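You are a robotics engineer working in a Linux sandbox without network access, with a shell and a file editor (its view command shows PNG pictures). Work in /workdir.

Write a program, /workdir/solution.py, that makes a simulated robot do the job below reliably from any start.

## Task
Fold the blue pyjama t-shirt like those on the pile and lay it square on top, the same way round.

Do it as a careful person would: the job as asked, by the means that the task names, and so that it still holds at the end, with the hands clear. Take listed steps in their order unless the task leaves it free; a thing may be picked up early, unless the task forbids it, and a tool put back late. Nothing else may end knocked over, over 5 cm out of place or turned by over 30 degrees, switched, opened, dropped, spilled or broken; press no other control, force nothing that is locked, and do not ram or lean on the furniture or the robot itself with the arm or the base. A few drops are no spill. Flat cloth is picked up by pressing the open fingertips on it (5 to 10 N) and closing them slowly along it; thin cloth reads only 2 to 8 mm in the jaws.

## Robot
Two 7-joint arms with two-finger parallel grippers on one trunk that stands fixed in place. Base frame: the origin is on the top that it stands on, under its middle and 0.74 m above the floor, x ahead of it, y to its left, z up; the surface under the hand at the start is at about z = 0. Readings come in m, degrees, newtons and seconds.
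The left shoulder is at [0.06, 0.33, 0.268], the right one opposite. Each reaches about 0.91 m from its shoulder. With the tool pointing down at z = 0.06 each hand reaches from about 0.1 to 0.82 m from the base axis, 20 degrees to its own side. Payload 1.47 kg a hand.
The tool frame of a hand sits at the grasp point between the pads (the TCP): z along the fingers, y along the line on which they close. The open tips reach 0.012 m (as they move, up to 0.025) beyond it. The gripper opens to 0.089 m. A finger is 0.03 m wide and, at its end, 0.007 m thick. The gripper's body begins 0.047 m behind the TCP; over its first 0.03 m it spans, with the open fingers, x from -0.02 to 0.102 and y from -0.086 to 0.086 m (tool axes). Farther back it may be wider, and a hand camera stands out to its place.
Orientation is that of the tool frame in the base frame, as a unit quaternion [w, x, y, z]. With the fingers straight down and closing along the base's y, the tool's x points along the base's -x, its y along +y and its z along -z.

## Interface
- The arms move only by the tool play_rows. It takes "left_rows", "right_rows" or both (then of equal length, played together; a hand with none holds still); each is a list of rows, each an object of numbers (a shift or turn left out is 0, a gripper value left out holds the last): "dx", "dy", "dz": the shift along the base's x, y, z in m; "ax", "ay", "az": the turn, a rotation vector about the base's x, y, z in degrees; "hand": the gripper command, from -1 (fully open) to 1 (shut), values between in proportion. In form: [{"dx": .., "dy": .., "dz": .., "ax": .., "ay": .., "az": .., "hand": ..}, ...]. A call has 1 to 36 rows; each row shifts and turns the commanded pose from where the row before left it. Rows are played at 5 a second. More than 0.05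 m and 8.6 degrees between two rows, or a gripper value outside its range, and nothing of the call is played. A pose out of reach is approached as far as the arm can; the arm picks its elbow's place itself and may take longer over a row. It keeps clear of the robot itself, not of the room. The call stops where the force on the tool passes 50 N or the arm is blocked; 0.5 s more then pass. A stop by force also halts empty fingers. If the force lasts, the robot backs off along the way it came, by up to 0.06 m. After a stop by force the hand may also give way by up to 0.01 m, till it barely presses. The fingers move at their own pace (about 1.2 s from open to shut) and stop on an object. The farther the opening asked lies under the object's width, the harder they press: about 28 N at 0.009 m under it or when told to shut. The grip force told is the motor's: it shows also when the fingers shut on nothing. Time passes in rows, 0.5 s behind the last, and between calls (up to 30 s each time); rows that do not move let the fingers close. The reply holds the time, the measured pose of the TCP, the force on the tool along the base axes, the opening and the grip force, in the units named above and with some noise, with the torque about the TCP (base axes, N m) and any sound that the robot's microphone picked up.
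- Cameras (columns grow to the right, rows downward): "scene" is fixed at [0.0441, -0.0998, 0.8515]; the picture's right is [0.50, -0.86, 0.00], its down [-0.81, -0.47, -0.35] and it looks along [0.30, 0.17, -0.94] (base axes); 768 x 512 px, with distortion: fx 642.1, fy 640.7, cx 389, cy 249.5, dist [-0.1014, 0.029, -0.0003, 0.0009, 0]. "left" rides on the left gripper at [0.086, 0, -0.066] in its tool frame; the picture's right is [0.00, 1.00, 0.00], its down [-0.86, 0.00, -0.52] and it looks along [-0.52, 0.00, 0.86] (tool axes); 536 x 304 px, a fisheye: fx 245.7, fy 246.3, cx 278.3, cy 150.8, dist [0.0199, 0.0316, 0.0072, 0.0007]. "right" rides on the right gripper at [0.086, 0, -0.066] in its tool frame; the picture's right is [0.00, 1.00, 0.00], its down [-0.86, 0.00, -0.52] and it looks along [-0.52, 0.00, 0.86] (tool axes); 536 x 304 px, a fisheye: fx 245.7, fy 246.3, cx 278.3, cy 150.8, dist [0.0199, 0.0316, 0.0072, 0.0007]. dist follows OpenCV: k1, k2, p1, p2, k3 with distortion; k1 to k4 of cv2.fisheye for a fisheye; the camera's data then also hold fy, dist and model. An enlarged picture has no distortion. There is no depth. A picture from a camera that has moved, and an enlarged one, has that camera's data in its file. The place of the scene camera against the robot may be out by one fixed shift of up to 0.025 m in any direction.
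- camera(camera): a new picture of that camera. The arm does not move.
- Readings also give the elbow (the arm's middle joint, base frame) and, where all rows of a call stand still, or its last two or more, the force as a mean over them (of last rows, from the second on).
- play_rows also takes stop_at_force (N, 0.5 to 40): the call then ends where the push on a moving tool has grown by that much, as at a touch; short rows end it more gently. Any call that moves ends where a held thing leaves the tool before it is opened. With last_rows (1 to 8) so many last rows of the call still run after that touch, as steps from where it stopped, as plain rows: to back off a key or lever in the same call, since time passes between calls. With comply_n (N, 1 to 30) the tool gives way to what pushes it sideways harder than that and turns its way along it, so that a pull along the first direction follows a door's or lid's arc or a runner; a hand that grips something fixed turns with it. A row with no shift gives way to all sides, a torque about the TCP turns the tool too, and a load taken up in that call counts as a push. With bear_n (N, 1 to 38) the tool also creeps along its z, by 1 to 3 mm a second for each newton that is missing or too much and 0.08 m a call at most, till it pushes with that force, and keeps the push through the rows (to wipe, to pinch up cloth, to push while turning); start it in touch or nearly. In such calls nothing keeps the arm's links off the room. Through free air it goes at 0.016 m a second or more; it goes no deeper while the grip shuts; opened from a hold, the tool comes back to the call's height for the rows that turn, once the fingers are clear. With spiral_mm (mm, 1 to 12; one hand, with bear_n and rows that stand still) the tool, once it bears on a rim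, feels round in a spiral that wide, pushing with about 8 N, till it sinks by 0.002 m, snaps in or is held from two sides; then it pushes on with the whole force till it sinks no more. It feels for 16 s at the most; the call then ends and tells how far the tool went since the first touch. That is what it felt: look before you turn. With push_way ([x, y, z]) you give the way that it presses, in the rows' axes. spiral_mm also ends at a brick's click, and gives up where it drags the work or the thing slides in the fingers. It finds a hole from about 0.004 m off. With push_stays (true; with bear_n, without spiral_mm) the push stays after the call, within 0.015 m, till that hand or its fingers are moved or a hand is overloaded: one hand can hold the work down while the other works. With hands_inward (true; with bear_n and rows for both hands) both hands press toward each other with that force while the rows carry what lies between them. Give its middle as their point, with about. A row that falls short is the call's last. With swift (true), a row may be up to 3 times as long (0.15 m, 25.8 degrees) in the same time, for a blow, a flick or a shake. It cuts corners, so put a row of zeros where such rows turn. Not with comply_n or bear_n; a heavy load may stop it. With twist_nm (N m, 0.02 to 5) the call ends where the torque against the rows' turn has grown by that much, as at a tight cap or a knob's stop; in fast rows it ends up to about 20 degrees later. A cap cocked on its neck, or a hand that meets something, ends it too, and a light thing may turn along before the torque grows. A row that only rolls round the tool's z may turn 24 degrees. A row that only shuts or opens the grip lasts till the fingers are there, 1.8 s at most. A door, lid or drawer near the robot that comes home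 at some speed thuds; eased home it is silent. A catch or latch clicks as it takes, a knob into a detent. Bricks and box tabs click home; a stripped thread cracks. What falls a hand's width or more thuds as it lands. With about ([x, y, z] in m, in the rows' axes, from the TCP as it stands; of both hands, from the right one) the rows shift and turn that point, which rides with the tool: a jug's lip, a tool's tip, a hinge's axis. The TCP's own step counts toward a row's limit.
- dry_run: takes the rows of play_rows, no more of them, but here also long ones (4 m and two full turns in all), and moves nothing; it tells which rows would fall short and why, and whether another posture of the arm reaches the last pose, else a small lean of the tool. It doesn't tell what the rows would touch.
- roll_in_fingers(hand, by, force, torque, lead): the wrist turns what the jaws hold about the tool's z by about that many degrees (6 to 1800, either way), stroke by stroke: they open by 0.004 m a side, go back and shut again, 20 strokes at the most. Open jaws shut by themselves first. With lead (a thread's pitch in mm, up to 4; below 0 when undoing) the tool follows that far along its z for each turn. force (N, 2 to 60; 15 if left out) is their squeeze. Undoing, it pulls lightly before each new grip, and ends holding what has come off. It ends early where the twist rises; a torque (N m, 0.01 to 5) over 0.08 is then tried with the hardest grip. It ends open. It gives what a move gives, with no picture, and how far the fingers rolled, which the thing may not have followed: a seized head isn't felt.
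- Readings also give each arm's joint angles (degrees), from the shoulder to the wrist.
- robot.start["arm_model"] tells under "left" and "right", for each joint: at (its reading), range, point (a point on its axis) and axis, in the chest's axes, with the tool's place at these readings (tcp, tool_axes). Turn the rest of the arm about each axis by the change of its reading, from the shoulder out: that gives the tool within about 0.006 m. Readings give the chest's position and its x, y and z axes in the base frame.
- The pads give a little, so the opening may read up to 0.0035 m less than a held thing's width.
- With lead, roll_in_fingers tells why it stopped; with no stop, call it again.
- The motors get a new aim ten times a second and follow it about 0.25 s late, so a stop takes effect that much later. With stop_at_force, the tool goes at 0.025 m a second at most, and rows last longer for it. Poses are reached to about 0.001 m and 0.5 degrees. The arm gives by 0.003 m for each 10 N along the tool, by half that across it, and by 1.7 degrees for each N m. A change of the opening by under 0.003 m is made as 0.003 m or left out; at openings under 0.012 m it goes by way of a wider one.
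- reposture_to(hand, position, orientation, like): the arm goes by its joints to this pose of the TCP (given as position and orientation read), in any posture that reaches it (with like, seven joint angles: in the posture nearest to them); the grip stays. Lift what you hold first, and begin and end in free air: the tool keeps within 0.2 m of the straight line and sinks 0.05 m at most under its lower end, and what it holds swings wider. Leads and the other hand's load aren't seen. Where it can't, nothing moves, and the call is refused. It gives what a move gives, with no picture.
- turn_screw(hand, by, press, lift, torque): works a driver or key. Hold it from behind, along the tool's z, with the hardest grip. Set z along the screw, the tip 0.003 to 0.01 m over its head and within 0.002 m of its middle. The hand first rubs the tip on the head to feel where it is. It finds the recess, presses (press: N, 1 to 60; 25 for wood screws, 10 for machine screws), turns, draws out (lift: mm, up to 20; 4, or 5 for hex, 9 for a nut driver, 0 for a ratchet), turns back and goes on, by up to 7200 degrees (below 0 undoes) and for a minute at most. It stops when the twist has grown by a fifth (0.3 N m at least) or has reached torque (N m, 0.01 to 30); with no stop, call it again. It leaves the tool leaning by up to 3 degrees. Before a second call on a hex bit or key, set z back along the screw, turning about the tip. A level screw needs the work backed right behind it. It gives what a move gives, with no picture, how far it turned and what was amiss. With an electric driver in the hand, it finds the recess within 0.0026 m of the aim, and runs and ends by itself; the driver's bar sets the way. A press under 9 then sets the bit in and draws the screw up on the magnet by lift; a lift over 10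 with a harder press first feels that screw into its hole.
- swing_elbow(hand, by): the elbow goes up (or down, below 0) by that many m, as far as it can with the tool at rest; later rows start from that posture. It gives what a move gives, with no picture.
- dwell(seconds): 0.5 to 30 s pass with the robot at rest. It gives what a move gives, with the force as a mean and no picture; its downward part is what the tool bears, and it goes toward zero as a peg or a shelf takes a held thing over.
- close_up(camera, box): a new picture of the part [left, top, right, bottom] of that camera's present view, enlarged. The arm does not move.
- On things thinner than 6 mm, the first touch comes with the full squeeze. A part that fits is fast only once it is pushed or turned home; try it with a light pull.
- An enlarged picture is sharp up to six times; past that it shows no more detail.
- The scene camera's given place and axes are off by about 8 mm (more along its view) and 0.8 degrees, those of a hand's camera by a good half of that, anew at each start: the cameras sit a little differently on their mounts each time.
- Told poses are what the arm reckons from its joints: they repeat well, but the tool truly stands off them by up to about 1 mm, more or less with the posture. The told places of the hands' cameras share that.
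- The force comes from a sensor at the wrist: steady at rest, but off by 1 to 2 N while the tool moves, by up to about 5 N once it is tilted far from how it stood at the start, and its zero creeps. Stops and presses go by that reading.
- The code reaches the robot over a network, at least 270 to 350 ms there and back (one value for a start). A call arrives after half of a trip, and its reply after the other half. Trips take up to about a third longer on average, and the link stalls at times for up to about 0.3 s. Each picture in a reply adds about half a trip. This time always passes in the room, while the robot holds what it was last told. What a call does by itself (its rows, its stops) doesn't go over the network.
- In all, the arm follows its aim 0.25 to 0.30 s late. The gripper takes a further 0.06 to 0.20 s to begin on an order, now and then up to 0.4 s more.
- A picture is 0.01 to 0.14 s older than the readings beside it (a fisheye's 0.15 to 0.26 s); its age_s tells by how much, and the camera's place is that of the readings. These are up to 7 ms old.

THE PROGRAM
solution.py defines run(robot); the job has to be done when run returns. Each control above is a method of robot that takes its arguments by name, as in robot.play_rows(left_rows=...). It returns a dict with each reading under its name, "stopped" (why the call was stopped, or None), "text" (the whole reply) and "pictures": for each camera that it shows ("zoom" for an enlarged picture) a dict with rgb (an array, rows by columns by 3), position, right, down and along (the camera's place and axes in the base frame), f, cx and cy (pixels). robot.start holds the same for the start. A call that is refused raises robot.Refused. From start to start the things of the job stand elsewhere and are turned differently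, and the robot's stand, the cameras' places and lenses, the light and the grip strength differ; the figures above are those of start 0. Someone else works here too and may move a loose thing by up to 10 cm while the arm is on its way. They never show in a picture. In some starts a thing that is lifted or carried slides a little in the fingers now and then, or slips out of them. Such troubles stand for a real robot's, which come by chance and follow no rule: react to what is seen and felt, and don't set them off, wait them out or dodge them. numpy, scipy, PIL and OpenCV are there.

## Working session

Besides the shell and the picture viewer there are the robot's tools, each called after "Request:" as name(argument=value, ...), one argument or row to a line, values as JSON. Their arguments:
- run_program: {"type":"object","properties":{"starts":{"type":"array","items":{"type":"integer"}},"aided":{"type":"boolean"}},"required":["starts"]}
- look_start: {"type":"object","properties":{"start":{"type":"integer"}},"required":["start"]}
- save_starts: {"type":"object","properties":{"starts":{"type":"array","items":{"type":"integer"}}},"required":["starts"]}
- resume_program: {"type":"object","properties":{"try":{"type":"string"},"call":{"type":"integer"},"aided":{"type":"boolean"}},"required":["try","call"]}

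Start 0 reads:
clock: 0.0
left_position: [0.3809, 0.0921, 0.3141]
left_orientation: [0.0, 0.0, 1.0, 0.0]
left_force: [0.0, 0.0, 0.0]
left_wrist_torque: [0.0, 0.0, 0.0]
left_gripper_width: 0.0887
left_finger_force: 0.0
left_joint angles: [43.2, -15.6, -5.8, 118.8, -1.6, 76.7, -142.0]
left_elbow: [0.043, 0.3531, 0.5641]
right_position: [0.3798, -0.2639, 0.2955]
right_orientation: [0.001, 0.0, 1.0, 0.0]
right_force: [0.0, 0.0, 0.0]
right_wrist_torque: [0.0, 0.0, 0.0]
right_gripper_width: 0.0887
right_finger_force: 0.1
right_joint angles: [72.0, -45.7, -42.9, 131.7, -29.2, 85.7, -138.7]
right_elbow: [0.0369, -0.515, 0.5]
chest position: [0.0, 0.0, 0.268]
chest axes: [[1.0, -0.0002, 0.0], [0.0002, 1.0, 0.0], [0.0, 0.0, 1.0]]
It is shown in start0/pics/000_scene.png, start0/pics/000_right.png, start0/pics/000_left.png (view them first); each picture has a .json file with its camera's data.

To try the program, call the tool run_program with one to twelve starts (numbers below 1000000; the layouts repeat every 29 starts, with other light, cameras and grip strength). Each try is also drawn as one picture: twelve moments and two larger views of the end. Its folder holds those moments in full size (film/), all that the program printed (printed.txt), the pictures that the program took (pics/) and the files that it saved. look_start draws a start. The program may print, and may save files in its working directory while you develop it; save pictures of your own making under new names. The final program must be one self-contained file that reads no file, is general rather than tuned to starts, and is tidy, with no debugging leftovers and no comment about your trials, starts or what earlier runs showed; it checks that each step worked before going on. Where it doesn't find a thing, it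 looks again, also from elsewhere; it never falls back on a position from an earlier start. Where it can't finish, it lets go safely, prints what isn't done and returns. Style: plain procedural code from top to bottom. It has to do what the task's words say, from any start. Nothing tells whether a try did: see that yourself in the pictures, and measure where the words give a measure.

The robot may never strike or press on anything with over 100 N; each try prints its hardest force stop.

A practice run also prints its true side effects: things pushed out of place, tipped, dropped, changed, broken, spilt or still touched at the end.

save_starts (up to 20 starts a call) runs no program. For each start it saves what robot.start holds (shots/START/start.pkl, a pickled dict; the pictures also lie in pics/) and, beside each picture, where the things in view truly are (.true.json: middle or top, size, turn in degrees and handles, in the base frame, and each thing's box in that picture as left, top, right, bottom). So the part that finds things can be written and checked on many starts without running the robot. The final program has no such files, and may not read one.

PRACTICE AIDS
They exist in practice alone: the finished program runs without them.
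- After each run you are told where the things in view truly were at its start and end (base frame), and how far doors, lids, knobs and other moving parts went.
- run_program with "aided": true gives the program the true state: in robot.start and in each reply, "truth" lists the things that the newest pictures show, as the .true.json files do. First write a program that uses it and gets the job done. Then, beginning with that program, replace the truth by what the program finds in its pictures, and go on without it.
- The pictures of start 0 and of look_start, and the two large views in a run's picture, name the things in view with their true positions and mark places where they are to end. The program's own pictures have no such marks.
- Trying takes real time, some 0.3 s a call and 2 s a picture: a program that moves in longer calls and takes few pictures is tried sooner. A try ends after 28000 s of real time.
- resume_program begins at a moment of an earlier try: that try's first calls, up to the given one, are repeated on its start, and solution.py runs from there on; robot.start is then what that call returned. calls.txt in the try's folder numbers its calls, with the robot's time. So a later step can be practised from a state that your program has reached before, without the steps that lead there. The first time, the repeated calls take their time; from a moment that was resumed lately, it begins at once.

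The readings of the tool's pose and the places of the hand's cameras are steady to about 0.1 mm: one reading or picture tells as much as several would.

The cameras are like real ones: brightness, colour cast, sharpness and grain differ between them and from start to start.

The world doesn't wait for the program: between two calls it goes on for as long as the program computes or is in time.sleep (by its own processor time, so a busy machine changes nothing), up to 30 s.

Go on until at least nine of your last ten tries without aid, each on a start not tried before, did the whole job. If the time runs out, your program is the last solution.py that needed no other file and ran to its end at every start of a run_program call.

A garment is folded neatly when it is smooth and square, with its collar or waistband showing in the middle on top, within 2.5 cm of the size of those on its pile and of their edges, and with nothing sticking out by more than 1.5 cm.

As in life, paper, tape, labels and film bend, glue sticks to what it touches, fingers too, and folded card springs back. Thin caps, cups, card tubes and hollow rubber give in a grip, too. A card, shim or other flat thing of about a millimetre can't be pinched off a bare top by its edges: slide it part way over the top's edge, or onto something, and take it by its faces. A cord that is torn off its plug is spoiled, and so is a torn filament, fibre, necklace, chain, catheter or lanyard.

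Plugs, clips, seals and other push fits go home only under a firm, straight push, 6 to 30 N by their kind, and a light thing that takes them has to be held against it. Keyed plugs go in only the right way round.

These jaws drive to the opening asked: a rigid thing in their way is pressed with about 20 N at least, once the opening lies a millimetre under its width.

```bash
cd /workdir; ls -laR . | head -50; cat start0/pics/*.json; nproc; free -g; python3 -c "import cv2, scipy, numpy; print(cv2.__version__, scipy.__version__, numpy.__version__)"
```

```text
.:
total 16
drwxr-xr-x  4 agent agent 4096 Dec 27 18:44 .
drwxr-xr-x 22 root  root  4096 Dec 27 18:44 ..
drwxr-xr-x  2 agent agent 4096 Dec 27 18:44 pics
drwxr-xr-x  3 agent agent 4096 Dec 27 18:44 start0

./pics:
total 8
drwxr-xr-x 2 agent agent 4096 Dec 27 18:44 .
drwxr-xr-x 4 agent agent 4096 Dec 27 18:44 ..

./start0:
total 12
drwxr-xr-x 3 agent agent 4096 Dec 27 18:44 .
drwxr-xr-x 4 agent agent 4096 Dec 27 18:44 ..
drwxr-xr-x 2 agent agent 4096 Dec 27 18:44 pics

./start0/pics:
total 1024
drwxr-xr-x 2 agent agent   4096 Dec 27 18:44 .
drwxr-xr-x 3 agent agent   4096 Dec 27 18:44 ..
-rw-r--r-- 1 agent agent    270 Jan  1  1970 000_left.json
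-rw-r--r-- 1 agent agent 242736 Jan  1  1970 000_left.png
-rw-r--r-- 1 agent agent    271 Jan  1  1970 000_right.json
-rw-r--r-- 1 agent agent 198483 Jan  1  1970 000_right.png
-rw-r--r-- 1 agent agent    276 Jan  1  1970 000_scene.json
-rw-r--r-- 1 agent agent 579182 Jan  1  1970 000_scene.png
{"position": [0.2944, 0.0917, 0.3803], "right": [-0.0007, 1.0, 0.0006], "down": [0.8561, 0.0002, 0.5169], "along": [0.5169, 0.0009, -0.8561], "f": 245.7, "cx": 278.3, "cy": 150.8, "fy": 246.3, "dist": [0.0199, 0.0316, 0.0072, 0.0007], "model": "fisheye", "age_s": 0.187}{"position": [0.2933, -0.2627, 0.3618], "right": [-0.0012, 1.0, 0.0013], "down": [0.8556, 0.0003, 0.5177], "along": [0.5177, 0.0017, -0.8556], "f": 245.7, "cx": 278.3, "cy": 150.8, "fy": 246.3, "dist": [0.0199, 0.0316, 0.0072, 0.0007], "model": "fisheye", "age_s": 0.225}{"position": [0.0441, -0.0998, 0.8515], "right": [0.5045, -0.8634, 0.0], "down": [-0.8104, -0.4735, -0.3451], "along": [0.298, 0.1741, -0.9386], "f": 642.1, "cx": 389.0, "cy": 249.5, "fy": 640.7, "dist": [-0.1014, 0.029, -0.0003, 0.0009, 0], "model": "radial", "age_s": 0.035}2
               total        used        free      shared  buff/cache   available
Mem:               3           0           3           0           0           3
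Swap:              0           0           0
4.12.0 1.16.1 2.3.5
```

View /workdir/start0/pics/000_scene.png

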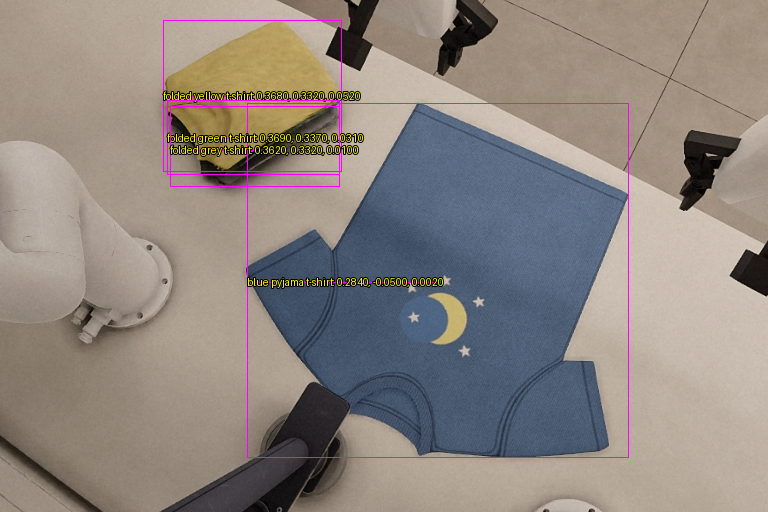

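View /workdir/start0/pics/000_left.png

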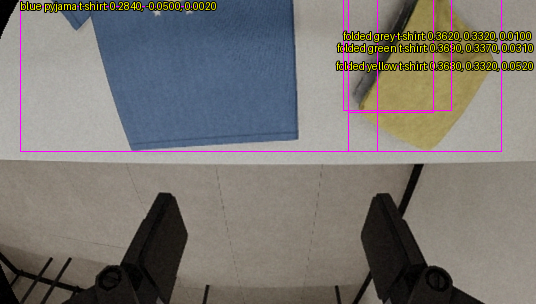

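View /workdir/start0/pics/000_right.png

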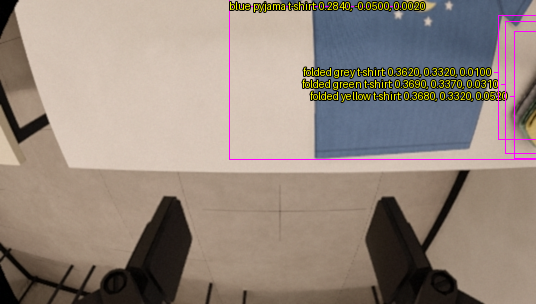

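Request:
save_starts(
  starts=[0,1,2,3,4,5,6,7,8,9,10,11,12,13,14,15,16,17,18,19],
)

```text
shots/0: start.pkl, pics/000_scene.true.json, pics/000_right.true.json, pics/000_left.true.json
shots/1: start.pkl, pics/000_scene.true.json, pics/000_right.true.json, pics/000_left.true.json
shots/2: start.pkl, pics/000_scene.true.json, pics/000_right.true.json, pics/000_left.true.json
shots/3: start.pkl, pics/000_scene.true.json, pics/000_right.true.json, pics/000_left.true.json
shots/4: start.pkl, pics/000_scene.true.json, pics/000_right.true.json, pics/000_left.true.json
shots/5: start.pkl, pics/000_scene.true.json, pics/000_right.true.json, pics/000_left.true.json
shots/6: start.pkl, pics/000_scene.true.json, pics/000_right.true.json, pics/000_left.true.json
shots/7: start.pkl, pics/000_scene.true.json, pics/000_right.true.json, pics/000_left.true.json
shots/8: start.pkl, pics/000_scene.true.json, pics/000_right.true.json, pics/000_left.true.json
shots/9: start.pkl, pics/000_scene.true.json, pics/000_right.true.json, pics/000_left.true.json
shots/10: start.pkl, pics/000_scene.true.json, pics/000_right.true.json, pics/000_left.true.json
shots/11: start.pkl, pics/000_scene.true.json, pics/000_right.true.json, pics/000_left.true.json
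shots/12: start.pkl, pics/000_scene.true.json, pics/000_right.true.json, pics/000_left.true.json
shots/13: start.pkl, pics/000_scene.true.json, pics/000_right.true.json, pics/000_left.true.json
shots/14: start.pkl, pics/000_scene.true.json, pics/000_right.true.json, pics/000_left.true.json
shots/15: start.pkl, pics/000_scene.true.json, pics/000_right.true.json, pics/000_left.true.json
shots/16: start.pkl, pics/000_scene.true.json, pics/000_right.true.json, pics/000_left.true.json
shots/17: start.pkl, pics/000_scene.true.json, pics/000_right.true.json, pics/000_left.true.json
shots/18: start.pkl, pics/000_scene.true.json, pics/000_right.true.json, pics/000_left.true.json
shots/19: start.pkl, pics/000_scene.true.json, pics/000_right.true.json, pics/000_left.true.json
```

```bash
cd /workdir; ls shots/0 shots/0/pics; cat shots/0/pics/000_scene.true.json; python3 -c "
import pickle
d=pickle.load(open('shots/0/start.pkl','rb'))
for k,v in d.items():
    if k=='pictures':
        for c,p in v.items(): print(c,{a:(b.shape if a=='rgb' else b) for a,b in p.items()})
    else: print(k,':',v)
"
```

```text
shots/0:
pics
start.pkl

shots/0/pics:
000_left.json
000_left.png
000_left.true.json
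000_right.json
000_right.png
000_right.true.json
000_scene.json
000_scene.png
000_scene.true.json
{"time_s": 0.0, "things": [{"name": "blue pyjama t-shirt", "centre": [0.284, -0.05, 0.002], "corners": [[0.526, -0.2, 0.002], [0.503, 0.132, 0.002], [0.152, 0.193, 0.003], [0.187, -0.31, 0.003]], "top_z": 0.008, "own_corners": [[0.526, -0.2, 0.002], [0.503, 0.132, 0.002], [0.152, 0.193, 0.003], [0.187, -0.31, 0.003]], "lies_open": 1.0, "neck": [0.081, -0.065, 0.002], "box": [247, 103, 628, 457]}, {"name": "folded yellow t-shirt", "centre": [0.368, 0.332, 0.052], "size": [0.189, 0.229, 0.021], "yaw": 65.0, "tilt": 0, "foot_top_z": [0.042, 0.062], "box": [163, 20, 341, 171]}, {"name": "folded green t-shirt", "centre": [0.369, 0.337, 0.031], "size": [0.189, 0.229, 0.021], "yaw": 66.0, "tilt": 0, "foot_top_z": [0.018, 0.043], "box": [167, 100, 339, 174]}, {"name": "folded grey t-shirt", "centre": [0.362, 0.332, 0.01], "size": [0.189, 0.229, 0.021], "yaw": 64.0, "tilt": 0, "foot_top_z": [-0.002, 0.022], "box": [170, 106, 339, 186]}]}stopped : None
text : clock: 0.0
left_position: [0.3809, 0.0921, 0.3141]
left_orientation: [0.0, 0.0, 1.0, 0.0]
left_force: [0.0, 0.0, 0.0]
left_wrist_torque: [0.0, 0.0, 0.0]
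left_gripper_width: 0.0887
left_finger_force: 0.0
left_joint angles: [43.2, -15.6, -5.8, 118.8, -1.6, 76.7, -142.0]
left_elbow: [0.043, 0.3531, 0.5641]
right_position: [0.3798, -0.2639, 0.2955]
right_orientation: [0.001, 0.0, 1.0, 0.0]
right_force: [0.0, 0.0, 0.0]
right_wrist_torque: [0.0, 0.0, 0.0]
right_gripper_width: 0.0887
right_finger_force: 0.1
right_joint angles: [72.0, -45.7, -42.9, 131.7, -29.2, 85.7, -138.7]
right_elbow: [0.0369, -0.515, 0.5]
chest position: [0.0, 0.0, 0.268]
chest axes: [[1.0, -0.0002, 0.0], [0.0002, 1.0, 0.0], [0.0, 0.0, 1.0]]
clock : 0.0
left_position : [0.3809, 0.0921, 0.3141]
left_orientation : [0.0, 0.0, 1.0, 0.0]
left_force : [0.0, 0.0, 0.0]
left_wrist_torque : [0.0, 0.0, 0.0]
left_gripper_width : 0.0887
left_finger_force : 0.0
left_joint angles : [43.2, -15.6, -5.8, 118.8, -1.6, 76.7, -142.0]
left_elbow : [0.043, 0.3531, 0.5641]
right_position : [0.3798, -0.2639, 0.2955]
right_orientation : [0.001, 0.0, 1.0, 0.0]
right_force : [0.0, 0.0, 0.0]
right_wrist_torque : [0.0, 0.0, 0.0]
right_gripper_width : 0.0887
right_finger_force : 0.1
right_joint angles : [72.0, -45.7, -42.9, 131.7, -29.2, 85.7, -138.7]
right_elbow : [0.0369, -0.515, 0.5]
chest position : [0.0, 0.0, 0.268]
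chest axes : [[1.0, -0.0002, 0.0], [0.0002, 1.0, 0.0], [0.0, 0.0, 1.0]]
scene {'position': array([ 0.0441, -0.0998,  0.8515]), 'right': array([ 0.5045, -0.8634,  0.    ]), 'down': array([-0.8104, -0.4735, -0.3451]), 'along': array([ 0.298 ,  0.1741, -0.9386]), 'f': 642.1, 'cx': 389.0, 'cy': 249.5, 'fy': 640.7, 'dist': array([-0.1014,  0.029 , -0.0003,  0.0009,  0.    ]), 'model': 'radial', 'age_s': 0.035, 'rgb': (512, 768, 3)}
right {'position': array([ 0.2933, -0.2627,  0.3618]), 'right': array([-0.0012,  1.    ,  0.0013]), 'down': array([8.556e-01, 3.000e-04, 5.177e-01]), 'along': array([ 0.5177,  0.0017, -0.8556]), 'f': 245.7, 'cx': 278.3, 'cy': 150.8, 'fy': 246.3, 'dist': array([0.0199, 0.0316, 0.0072, 0.0007]), 'model': 'fisheye', 'age_s': 0.225, 'rgb': (304, 536, 3)}
left {'position': array([0.2944, 0.0917, 0.3803]), 'right': array([-7.e-04,  1.e+00,  6.e-04]), 'down': array([8.561e-01, 2.000e-04, 5.169e-01]), 'along': array([ 0.5169,  0.0009, -0.8561]), 'f': 245.7, 'cx': 278.3, 'cy': 150.8, 'fy': 246.3, 'dist': array([0.0199, 0.0316, 0.0072, 0.0007]), 'model': 'fisheye', 'age_s': 0.187, 'rgb': (304, 536, 3)}
arm_model : {'left': {'at': [43.2, -15.59, -5.79, 118.83, -1.59, 76.69, -141.99], 'range': [[-175.0, 175.0], [-116.0, 118.0], [-175.0, 175.0], [-3.0, 181.0], [-175.0, 175.0], [-95.0, 178.0], [-175.0, 175.0]], 'point': [[0.06, 0.33, 0.0], [0.06, 0.33, 0.0], [0.0026, 0.3839, 0.2823], [0.0429, 0.3533, 0.2963], [0.321, 0.1389, 0.2928], [0.321, 0.1389, 0.2928], [0.3808, 0.0921, 0.1958]], 'axis': [[0.0, 0.0, -1.0], [0.6846, 0.7289, 0.0], [0.1959, -0.184, -0.9632], [0.6103, 0.7917, -0.0271], [-0.7669, 0.599, 0.2302], [0.6155, 0.7881, -0.0001], [0.0001, 0.0001, 1.0]], 'slides': [False, False, False, False, False, False, False], 'tcp': [0.3808, 0.0921, 0.046], 'tool_axes':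 [[-1.0, -0.0003, 0.0001], [-0.0003, 1.0, -0.0001], [-0.0001, -0.0001, -1.0]]}, 'right': {'at': [72.0, -45.66, -42.9, 131.72, -29.24, 85.69, -138.67], 'range': [[-175.0, 175.0], [-116.0, 118.0], [-175.0, 175.0], [-3.0, 181.0], [-175.0, 175.0], [-95.0, 178.0], [-175.0, 175.0]], 'point': [[0.06, -0.33, 0.0], [0.06, -0.33, 0.0], [-0.0047, -0.5293, 0.2048], [0.0375, -0.5148, 0.2323], [0.3226, -0.3141, 0.2744], [0.3226, -0.3141, 0.2744], [0.3798, -0.2638, 0.1775]], 'axis': [[0.0, 0.0, 1.0], [-0.9511, 0.309, 0.0], [-0.221, -0.6803, 0.6989], [-0.5497, 0.6788, 0.4869], [0.7484, 0.6591, -0.0741], [-0.661, 0.7504, -0.0002], [0.0009, 0.0005, -1.0]], 'slides': [False, False, False, False, False, False, False], 'tcp': [0.3799, -0.2638, 0.0277], 'tool_axes': [[-1.0, -0.0008, -0.0009], [-0.0008, 1.0, 0.0005], [0.0009, 0.0005, -1.0]]}}
```

Request:
save_starts(
  starts=[20,21,22,23,24,25,26,27,28,29,30,31,32,33,34,35,36,37,38,39],
)

```text
shots/20: start.pkl, pics/000_scene.true.json, pics/000_right.true.json, pics/000_left.true.json
shots/21: start.pkl, pics/000_scene.true.json, pics/000_right.true.json, pics/000_left.true.json
shots/22: start.pkl, pics/000_scene.true.json, pics/000_right.true.json, pics/000_left.true.json
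shots/23: start.pkl, pics/000_scene.true.json, pics/000_right.true.json, pics/000_left.true.json
shots/24: start.pkl, pics/000_scene.true.json, pics/000_right.true.json, pics/000_left.true.json
shots/25: start.pkl, pics/000_scene.true.json, pics/000_right.true.json, pics/000_left.true.json
shots/26: start.pkl, pics/000_scene.true.json, pics/000_right.true.json, pics/000_left.true.json
shots/27: start.pkl, pics/000_scene.true.json, pics/000_right.true.json, pics/000_left.true.json
shots/28: start.pkl, pics/000_scene.true.json, pics/000_right.true.json, pics/000_left.true.json
shots/29: start.pkl, pics/000_scene.true.json, pics/000_right.true.json, pics/000_left.true.json
shots/30: start.pkl, pics/000_scene.true.json, pics/000_right.true.json, pics/000_left.true.json
shots/31: start.pkl, pics/000_scene.true.json, pics/000_right.true.json, pics/000_left.true.json
shots/32: start.pkl, pics/000_scene.true.json, pics/000_right.true.json, pics/000_left.true.json
shots/33: start.pkl, pics/000_scene.true.json, pics/000_right.true.json, pics/000_left.true.json
shots/34: start.pkl, pics/000_scene.true.json, pics/000_right.true.json, pics/000_left.true.json
shots/35: start.pkl, pics/000_scene.true.json, pics/000_right.true.json, pics/000_left.true.json
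shots/36: start.pkl, pics/000_scene.true.json, pics/000_right.true.json, pics/000_left.true.json
shots/37: start.pkl, pics/000_scene.true.json, pics/000_right.true.json, pics/000_left.true.json
shots/38: start.pkl, pics/000_scene.true.json, pics/000_right.true.json, pics/000_left.true.json
shots/39: start.pkl, pics/000_scene.true.json, pics/000_right.true.json, pics/000_left.true.json
```

```bash
cd /workdir; mkdir -p dev; cat > dev/mont.py <<'E'
import cv2,numpy as np,json,sys
for k in range(0,30,6):
    ims=[]
    for s in range(k,k+6):
        im=cv2.imread(f'shots/{s}/pics/000_scene.png'); cv2.putText(im,str(s),(10,40),0,1.2,(0,0,255),2); ims.append(im)
    m=np.vstack([np.hstack(ims[0:2]),np.hstack(ims[2:4]),np.hstack(ims[4:6])])
    cv2.imwrite(f'dev/m{k}.png',m)
for s in range(40):
    t=json.load(open(f'shots/{s}/pics/000_scene.true.json'))['things']
    c=json.load(open(f'shots/{s}/pics/000_scene.json'))
    print(s,c['position'],c['along'])
    for x in t:
        if 'corners' in x: print('   ',x['name'],x['centre'][:2],[c[:2] for c in x['own_corners']],x['neck'])
        else: print('   ',x['name'],x['centre'],x.get('size'),x.get('yaw'))
E
python3 dev/mont.py
```

```text
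0 [0.0441, -0.0998, 0.8515] [0.298, 0.1741, -0.9386]
    blue pyjama t-shirt [0.284, -0.05] [[0.526, -0.2], [0.503, 0.132], [0.152, 0.193], [0.187, -0.31]] [0.081, -0.065, 0.002]
    folded yellow t-shirt [0.368, 0.332, 0.052] [0.189, 0.229, 0.021] 65.0
    folded green t-shirt [0.369, 0.337, 0.031] [0.189, 0.229, 0.021] 66.0
    folded grey t-shirt [0.362, 0.332, 0.01] [0.189, 0.229, 0.021] 64.0
1 [0.0343, -0.008, 0.8453] [0.3318, -0.0401, -0.9425]
    blue pyjama t-shirt [0.284, -0.05] [[0.526, -0.2], [0.503, 0.132], [0.152, 0.193], [0.187, -0.31]] [0.081, -0.065, 0.002]
    folded yellow t-shirt [0.34, 0.421, 0.052] [0.189, 0.229, 0.021] 88.0
    folded green t-shirt [0.337, 0.429, 0.031] [0.189, 0.229, 0.021] 89.0
    folded grey t-shirt [0.331, 0.425, 0.01] [0.189, 0.229, 0.021] 86.0
2 [0.3096, -0.1227, 0.8594] [-0.2148, 0.1516, -0.9648]
    blue pyjama t-shirt [0.284, -0.05] [[0.526, -0.2], [0.503, 0.132], [0.152, 0.193], [0.187, -0.31]] [0.081, -0.065, 0.002]
    folded yellow t-shirt [0.366, 0.33, 0.052] [0.189, 0.229, 0.021] 74.0
    folded green t-shirt [0.365, 0.342, 0.031] [0.189, 0.229, 0.021] 75.0
    folded grey t-shirt [0.358, 0.336, 0.01] [0.189, 0.229, 0.021] 73.0
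3 [0.0385, 0.0065, 0.8213] [0.3398, -0.0526, -0.939]
    blue pyjama t-shirt [0.284, -0.05] [[0.526, -0.2], [0.503, 0.132], [0.152, 0.193], [0.187, -0.31]] [0.081, -0.065, 0.002]
    folded yellow t-shirt [0.335, 0.382, 0.052] [0.189, 0.229, 0.021] 80.0
    folded green t-shirt [0.333, 0.396, 0.031] [0.189, 0.229, 0.021] 81.0
    folded grey t-shirt [0.327, 0.39, 0.01] [0.189, 0.229, 0.021] 78.0
4 [0.2798, 0.011, 0.8559] [-0.182, -0.0743, -0.9805]
    blue pyjama t-shirt [0.284, -0.05] [[0.526, -0.2], [0.503, 0.132], [0.152, 0.193], [0.187, -0.31]] [0.081, -0.065, 0.002]
    folded yellow t-shirt [0.329, 0.38, 0.052] [0.189, 0.229, 0.021] 105.0
    folded green t-shirt [0.322, 0.383, 0.031] [0.189, 0.229, 0.021] 106.0
    folded grey t-shirt [0.318, 0.374, 0.01] [0.189, 0.229, 0.021] 104.0
5 [0.0012, -0.1324, 0.8527] [0.3691, 0.0254, -0.929]
    blue pyjama t-shirt [0.284, -0.05] [[0.526, -0.2], [0.503, 0.132], [0.152, 0.193], [0.187, -0.31]] [0.081, -0.065, 0.002]
    folded yellow t-shirt [0.304, 0.38, 0.052] [0.189, 0.229, 0.021] 100.0
    folded green t-shirt [0.298, 0.381, 0.031] [0.189, 0.229, 0.021] 101.0
    folded grey t-shirt [0.293, 0.374, 0.01] [0.189, 0.229, 0.021] 98.0
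6 [-0.0205, -0.0345, 0.8328] [0.3894, -0.0382, -0.9203]
    blue pyjama t-shirt [0.284, -0.05] [[0.526, -0.2], [0.503, 0.132], [0.152, 0.193], [0.187, -0.31]] [0.081, -0.065, 0.002]
7 [0.082, -0.027, 0.845] [0.261, 0.0392, -0.9645]
    blue pyjama t-shirt [0.284, -0.05] [[0.526, -0.2], [0.503, 0.132], [0.152, 0.193], [0.187, -0.31]] [0.081, -0.065, 0.002]
    folded yellow t-shirt [0.363, 0.379, 0.052] [0.189, 0.229, 0.021] 64.0
    folded green t-shirt [0.365, 0.383, 0.031] [0.189, 0.229, 0.021] 65.0
    folded grey t-shirt [0.358, 0.379, 0.01] [0.189, 0.229, 0.021] 62.0
8 [0.0403, -0.138, 0.8639] [0.3256, 0.0373, -0.9448]
    blue pyjama t-shirt [0.284, -0.05] [[0.526, -0.2], [0.503, 0.132], [0.152, 0.193], [0.187, -0.31]] [0.081, -0.065, 0.002]
    folded yellow t-shirt [0.324, 0.404, 0.052] [0.189, 0.229, 0.021] 120.0
    folded green t-shirt [0.319, 0.412, 0.031] [0.189, 0.229, 0.021] 122.0
    folded grey t-shirt [0.317, 0.404, 0.01] [0.189, 0.229, 0.021] 119.0
9 [0.1227, 0.0143, 0.8713] [0.0882, -0.0797, -0.9929]
    blue pyjama t-shirt [0.284, -0.05] [[0.526, -0.2], [0.503, 0.132], [0.152, 0.193], [0.187, -0.31]] [0.081, -0.065, 0.002]
    folded yellow t-shirt [0.289, 0.38, 0.052] [0.189, 0.229, 0.021] 66.0
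    folded green t-shirt [0.29, 0.385, 0.031] [0.189, 0.229, 0.021] 67.0
    folded grey t-shirt [0.283, 0.38, 0.01] [0.189, 0.229, 0.021] 65.0
10 [0.3122, -0.1518, 0.892] [-0.2027, 0.1839, -0.9618]
    blue pyjama t-shirt [0.284, -0.05] [[0.526, -0.2], [0.503, 0.132], [0.152, 0.193], [0.187, -0.31]] [0.081, -0.065, 0.002]
    folded yellow t-shirt [0.342, 0.418, 0.052] [0.189, 0.229, 0.021] 66.0
    folded green t-shirt [0.343, 0.424, 0.031] [0.189, 0.229, 0.021] 67.0
    folded grey t-shirt [0.336, 0.419, 0.01] [0.189, 0.229, 0.021] 65.0
11 [0.0542, 0.1169, 0.7999] [0.3525, -0.2095, -0.9121]
    blue pyjama t-shirt [0.284, -0.05] [[0.526, -0.2], [0.503, 0.132], [0.152, 0.193], [0.187, -0.31]] [0.081, -0.065, 0.002]
    folded yellow t-shirt [0.342, 0.347, 0.052] [0.189, 0.229, 0.021] 68.0
    folded green t-shirt [0.343, 0.354, 0.031] [0.189, 0.229, 0.021] 69.0
    folded grey t-shirt [0.336, 0.349, 0.01] [0.189, 0.229, 0.021] 66.0
12 [0.0078, 0.0153, 0.8311] [0.3731, -0.0575, -0.926]
    blue pyjama t-shirt [0.284, -0.05] [[0.526, -0.2], [0.503, 0.132], [0.152, 0.193], [0.187, -0.31]] [0.081, -0.065, 0.002]
    folded yellow t-shirt [0.302, 0.351, 0.052] [0.189, 0.229, 0.021] 120.0
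    folded green t-shirt [0.296, 0.359, 0.031] [0.189, 0.229, 0.021] 121.0
    folded grey t-shirt [0.294, 0.351, 0.01] [0.189, 0.229, 0.021] 118.0
13 [0.0839, 0.0056, 0.8473] [0.3116, -0.0225, -0.9499]
    blue pyjama t-shirt [0.284, -0.05] [[0.526, -0.2], [0.503, 0.132], [0.152, 0.193], [0.187, -0.31]] [0.081, -0.065, 0.002]
    folded yellow t-shirt [0.304, 0.353, 0.052] [0.189, 0.229, 0.021] 86.0
    folded green t-shirt [0.301, 0.362, 0.031] [0.189, 0.229, 0.021] 87.0
    folded grey t-shirt [0.296, 0.359, 0.01] [0.189, 0.229, 0.021] 85.0
14 [0.078, -0.1845, 0.8195] [0.3257, 0.1768, -0.9288]
    blue pyjama t-shirt [0.284, -0.05] [[0.526, -0.2], [0.503, 0.132], [0.152, 0.193], [0.187, -0.31]] [0.081, -0.065, 0.002]
    folded yellow t-shirt [0.286, 0.419, 0.052] [0.189, 0.229, 0.021] 61.0
15 [0.2867, -0.0914, 0.889] [-0.1819, 0.102, -0.978]
    blue pyjama t-shirt [0.284, -0.05] [[0.526, -0.2], [0.503, 0.132], [0.152, 0.193], [0.187, -0.31]] [0.081, -0.065, 0.002]
    folded yellow t-shirt [0.275, 0.375, 0.052] [0.189, 0.229, 0.021] 107.0
    folded green t-shirt [0.269, 0.38, 0.031] [0.189, 0.229, 0.021] 108.0
    folded grey t-shirt [0.265, 0.37, 0.01] [0.189, 0.229, 0.021] 105.0
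16 [0.1731, -0.031, 0.8361] [0.0017, 0.0023, -1.0]
    blue pyjama t-shirt [0.284, -0.05] [[0.526, -0.2], [0.503, 0.132], [0.152, 0.193], [0.187, -0.31]] [0.081, -0.065, 0.002]
    folded yellow t-shirt [0.358, 0.4, 0.052] [0.189, 0.229, 0.021] 113.0
    folded green t-shirt [0.352, 0.409, 0.031] [0.189, 0.229, 0.021] 114.0
    folded grey t-shirt [0.349, 0.4, 0.01] [0.189, 0.229, 0.021] 112.0
17 [0.0114, -0.0994, 0.8323] [0.3572, -0.0008, -0.934]
    blue pyjama t-shirt [0.284, -0.05] [[0.526, -0.2], [0.503, 0.132], [0.152, 0.193], [0.187, -0.31]] [0.081, -0.065, 0.002]
    folded yellow t-shirt [0.277, 0.426, 0.052] [0.189, 0.229, 0.021] 82.0
    folded green t-shirt [0.274, 0.438, 0.031] [0.189, 0.229, 0.021] 83.0
    folded grey t-shirt [0.268, 0.435, 0.01] [0.189, 0.229, 0.021] 80.0
18 [0.319, -0.0482, 0.9103] [-0.2235, 0.0281, -0.9743]
    blue pyjama t-shirt [0.284, -0.05] [[0.526, -0.2], [0.503, 0.132], [0.152, 0.193], [0.187, -0.31]] [0.081, -0.065, 0.002]
    folded yellow t-shirt [0.331, 0.43, 0.052] [0.189, 0.229, 0.021] 106.0
19 [0.0243, 0.0368, 0.8159] [0.3653, -0.0596, -0.929]
    blue pyjama t-shirt [0.284, -0.05] [[0.526, -0.2], [0.503, 0.132], [0.152, 0.193], [0.187, -0.31]] [0.081, -0.065, 0.002]
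    folded yellow t-shirt [0.33, 0.331, 0.052] [0.189, 0.229, 0.021] 83.0
    folded green t-shirt [0.327, 0.343, 0.031] [0.189, 0.229, 0.021] 84.0
    folded grey t-shirt [0.322, 0.339, 0.01] [0.189, 0.229, 0.021] 81.0
20 [0.0648, -0.0524, 0.8405] [0.198, 0.0449, -0.9792]
    blue pyjama t-shirt [0.284, -0.05] [[0.526, -0.2], [0.503, 0.132], [0.152, 0.193], [0.187, -0.31]] [0.081, -0.065, 0.002]
    folded yellow t-shirt [0.383, 0.34, 0.052] [0.189, 0.229, 0.021] 102.0
    folded green t-shirt [0.376, 0.341, 0.031] [0.189, 0.229, 0.021] 103.0
    folded grey t-shirt [0.372, 0.334, 0.01] [0.189, 0.229, 0.021] 100.0
21 [0.0668, -0.2789, 0.8286] [0.3535, 0.355, -0.8654]
    blue pyjama t-shirt [0.284, -0.05] [[0.526, -0.2], [0.503, 0.132], [0.152, 0.193], [0.187, -0.31]] [0.081, -0.065, 0.002]
    folded yellow t-shirt [0.333, 0.383, 0.052] [0.189, 0.229, 0.021] 78.0
    folded green t-shirt [0.332, 0.397, 0.031] [0.189, 0.229, 0.021] 79.0
    folded grey t-shirt [0.326, 0.391, 0.01] [0.189, 0.229, 0.021] 76.0
22 [-0.0231, -0.1012, 0.8402] [0.448, 0.035, -0.8934]
    blue pyjama t-shirt [0.284, -0.05] [[0.526, -0.2], [0.503, 0.132], [0.152, 0.193], [0.187, -0.31]] [0.081, -0.065, 0.002]
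23 [0.023, 0.0023, 0.8352] [0.3516, -0.075, -0.9331]
    blue pyjama t-shirt [0.284, -0.05] [[0.526, -0.2], [0.503, 0.132], [0.152, 0.193], [0.187, -0.31]] [0.081, -0.065, 0.002]
    folded yellow t-shirt [0.391, 0.348, 0.052] [0.189, 0.229, 0.021] 107.0
    folded green t-shirt [0.384, 0.353, 0.031] [0.189, 0.229, 0.021] 108.0
    folded grey t-shirt [0.381, 0.344, 0.01] [0.189, 0.229, 0.021] 106.0
24 [0.023, 0.0586, 0.8685] [0.4034, -0.1103, -0.9083]
    blue pyjama t-shirt [0.284, -0.05] [[0.526, -0.2], [0.503, 0.132], [0.152, 0.193], [0.187, -0.31]] [0.081, -0.065, 0.002]
    folded yellow t-shirt [0.322, 0.43, 0.052] [0.189, 0.229, 0.021] 70.0
    folded green t-shirt [0.323, 0.439, 0.031] [0.189, 0.229, 0.021] 71.0
    folded grey t-shirt [0.316, 0.433, 0.01] [0.189, 0.229, 0.021] 68.0
25 [0.039, 0.0244, 0.8541] [0.3099, 0.0063, -0.9508]
    blue pyjama t-shirt [0.284, -0.05] [[0.527, -0.2], [0.503, 0.132], [0.152, 0.193], [0.187, -0.31]] [0.081, -0.065, 0.002]
    folded yellow t-shirt [0.354, 0.322, 0.052] [0.189, 0.229, 0.021] 119.0
    folded green t-shirt [0.348, 0.331, 0.031] [0.189, 0.229, 0.021] 120.0
    folded grey t-shirt [0.346, 0.323, 0.01] [0.189, 0.229, 0.021] 117.0
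26 [0.013, -0.1936, 0.8384] [0.3963, 0.1466, -0.9063]
    blue pyjama t-shirt [0.284, -0.05] [[0.526, -0.2], [0.503, 0.132], [0.152, 0.193], [0.187, -0.31]] [0.081, -0.065, 0.002]
    folded yellow t-shirt [0.345, 0.353, 0.052] [0.189, 0.229, 0.021] 92.0
    folded green t-shirt [0.339, 0.357, 0.031] [0.189, 0.229, 0.021] 93.0
    folded grey t-shirt [0.335, 0.353, 0.01] [0.189, 0.229, 0.021] 91.0
27 [0.0566, -0.0644, 0.8243] [0.2884, -0.0067, -0.9575]
    blue pyjama t-shirt [0.284, -0.05] [[0.526, -0.2], [0.503, 0.132], [0.152, 0.193], [0.187, -0.31]] [0.081, -0.065, 0.002]
    folded yellow t-shirt [0.283, 0.365, 0.052] [0.189, 0.229, 0.021] 69.0
    folded green t-shirt [0.283, 0.373, 0.031] [0.189, 0.229, 0.021] 71.0
    folded grey t-shirt [0.276, 0.368, 0.01] [0.189, 0.229, 0.021] 68.0
28 [0.4051, -0.1209, 0.8726] [-0.3318, 0.1331, -0.9339]
    blue pyjama t-shirt [0.284, -0.05] [[0.526, -0.2], [0.503, 0.132], [0.152, 0.193], [0.187, -0.31]] [0.081, -0.065, 0.002]
    folded yellow t-shirt [0.374, 0.278, 0.052] [0.189, 0.229, 0.021] 81.0
    folded green t-shirt [0.371, 0.291, 0.031] [0.189, 0.229, 0.021] 82.0
    folded grey t-shirt [0.365, 0.287, 0.01] [0.189, 0.229, 0.021] 80.0
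29 [0.0773, -0.1093, 0.8409] [0.2708, 0.2385, -0.9326]
    blue pyjama t-shirt [0.284, -0.05] [[0.526, -0.2], [0.503, 0.132], [0.152, 0.193], [0.187, -0.31]] [0.081, -0.065, 0.002]
    folded yellow t-shirt [0.368, 0.332, 0.052] [0.189, 0.229, 0.021] 65.0
    folded green t-shirt [0.369, 0.337, 0.031] [0.189, 0.229, 0.021] 66.0
    folded grey t-shirt [0.362, 0.332, 0.01] [0.189, 0.229, 0.021] 64.0
30 [0.0262, -0.0834, 0.8372] [0.328, -0.0013, -0.9447]
    blue pyjama t-shirt [0.284, -0.05] [[0.526, -0.2], [0.503, 0.132], [0.152, 0.193], [0.187, -0.31]] [0.081, -0.065, 0.002]
    folded yellow t-shirt [0.34, 0.421, 0.052] [0.189, 0.229, 0.021] 88.0
    folded green t-shirt [0.337, 0.429, 0.031] [0.189, 0.229, 0.021] 89.0
    folded grey t-shirt [0.331, 0.425, 0.01] [0.189, 0.229, 0.021] 86.0
31 [0.0551, -0.2994, 0.826] [0.3568, 0.3722, -0.8568]
    blue pyjama t-shirt [0.284, -0.05] [[0.526, -0.2], [0.503, 0.132], [0.152, 0.193], [0.187, -0.31]] [0.081, -0.065, 0.002]
    folded yellow t-shirt [0.366, 0.33, 0.052] [0.189, 0.229, 0.021] 74.0
    folded green t-shirt [0.365, 0.342, 0.031] [0.189, 0.229, 0.021] 75.0
    folded grey t-shirt [0.358, 0.336, 0.01] [0.189, 0.229, 0.021] 73.0
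32 [0.2838, 0.0035, 0.8621] [-0.1881, -0.0606, -0.9803]
    blue pyjama t-shirt [0.284, -0.05] [[0.526, -0.2], [0.503, 0.132], [0.152, 0.193], [0.187, -0.31]] [0.081, -0.065, 0.002]
    folded yellow t-shirt [0.335, 0.382, 0.052] [0.189, 0.229, 0.021] 80.0
    folded green t-shirt [0.333, 0.396, 0.031] [0.189, 0.229, 0.021] 81.0
33 [-0.0353, -0.059, 0.8375] [0.4131, -0.0004, -0.9107]
    blue pyjama t-shirt [0.284, -0.05] [[0.526, -0.2], [0.503, 0.132], [0.152, 0.193], [0.187, -0.31]] [0.081, -0.065, 0.002]
    folded yellow t-shirt [0.329, 0.38, 0.052] [0.189, 0.229, 0.021] 105.0
    folded green t-shirt [0.322, 0.383, 0.031] [0.189, 0.229, 0.021] 106.0
    folded grey t-shirt [0.318, 0.374, 0.01] [0.189, 0.229, 0.021] 104.0
34 [0.3364, -0.1128, 0.8617] [-0.2526, 0.1324, -0.9585]
    blue pyjama t-shirt [0.284, -0.05] [[0.526, -0.2], [0.503, 0.132], [0.152, 0.193], [0.187, -0.31]] [0.081, -0.065, 0.002]
    folded yellow t-shirt [0.304, 0.38, 0.052] [0.189, 0.229, 0.021] 100.0
    folded green t-shirt [0.298, 0.381, 0.031] [0.189, 0.229, 0.021] 101.0
    folded grey t-shirt [0.293, 0.374, 0.01] [0.189, 0.229, 0.021] 98.0
35 [0.1466, 0.0624, 0.9115] [0.1651, -0.3215, -0.9324]
    blue pyjama t-shirt [0.284, -0.05] [[0.527, -0.2], [0.503, 0.132], [0.152, 0.193], [0.187, -0.31]] [0.081, -0.065, 0.002]
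    folded yellow t-shirt [0.394, 0.432, 0.052] [0.189, 0.229, 0.021] 106.0
    folded green t-shirt [0.388, 0.436, 0.031] [0.189, 0.229, 0.021] 107.0
    folded grey t-shirt [0.384, 0.427, 0.01] [0.189, 0.229, 0.021] 105.0
36 [0.05, -0.2372, 0.8024] [0.3547, 0.3413, -0.8705]
    blue pyjama t-shirt [0.284, -0.05] [[0.526, -0.2], [0.503, 0.132], [0.152, 0.193], [0.187, -0.31]] [0.081, -0.065, 0.002]
    folded yellow t-shirt [0.363, 0.379, 0.052] [0.189, 0.229, 0.021] 64.0
    folded green t-shirt [0.365, 0.383, 0.031] [0.189, 0.229, 0.021] 65.0
    folded grey t-shirt [0.358, 0.379, 0.01] [0.189, 0.229, 0.021] 62.0
37 [-0.0135, -0.1559, 0.7976] [0.4201, 0.115, -0.9001]
    blue pyjama t-shirt [0.284, -0.05] [[0.526, -0.2], [0.503, 0.132], [0.152, 0.193], [0.187, -0.31]] [0.081, -0.065, 0.002]
    folded yellow t-shirt [0.324, 0.404, 0.052] [0.189, 0.229, 0.021] 120.0
    folded green t-shirt [0.319, 0.412, 0.031] [0.189, 0.229, 0.021] 122.0
    folded grey t-shirt [0.317, 0.404, 0.01] [0.189, 0.229, 0.021] 119.0
38 [0.0299, -0.0777, 0.833] [0.3004, -0.0041, -0.9538]
    blue pyjama t-shirt [0.284, -0.05] [[0.526, -0.2], [0.503, 0.132], [0.152, 0.193], [0.187, -0.31]] [0.081, -0.065, 0.002]
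    folded yellow t-shirt [0.289, 0.38, 0.052] [0.189, 0.229, 0.021] 66.0
    folded green t-shirt [0.29, 0.385, 0.031] [0.189, 0.229, 0.021] 67.0
    folded grey t-shirt [0.283, 0.38, 0.01] [0.189, 0.229, 0.021] 65.0
39 [0.1478, 0.1795, 0.8506] [0.0915, -0.4872, -0.8685]
    blue pyjama t-shirt [0.284, -0.05] [[0.527, -0.2], [0.503, 0.132], [0.152, 0.193], [0.187, -0.31]] [0.081, -0.065, 0.002]
    folded yellow t-shirt [0.342, 0.418, 0.052] [0.189, 0.229, 0.021] 66.0
    folded green t-shirt [0.343, 0.424, 0.031] [0.189, 0.229, 0.021] 67.0
    folded grey t-shirt [0.336, 0.419, 0.01] [0.189, 0.229, 0.021] 65.0
```

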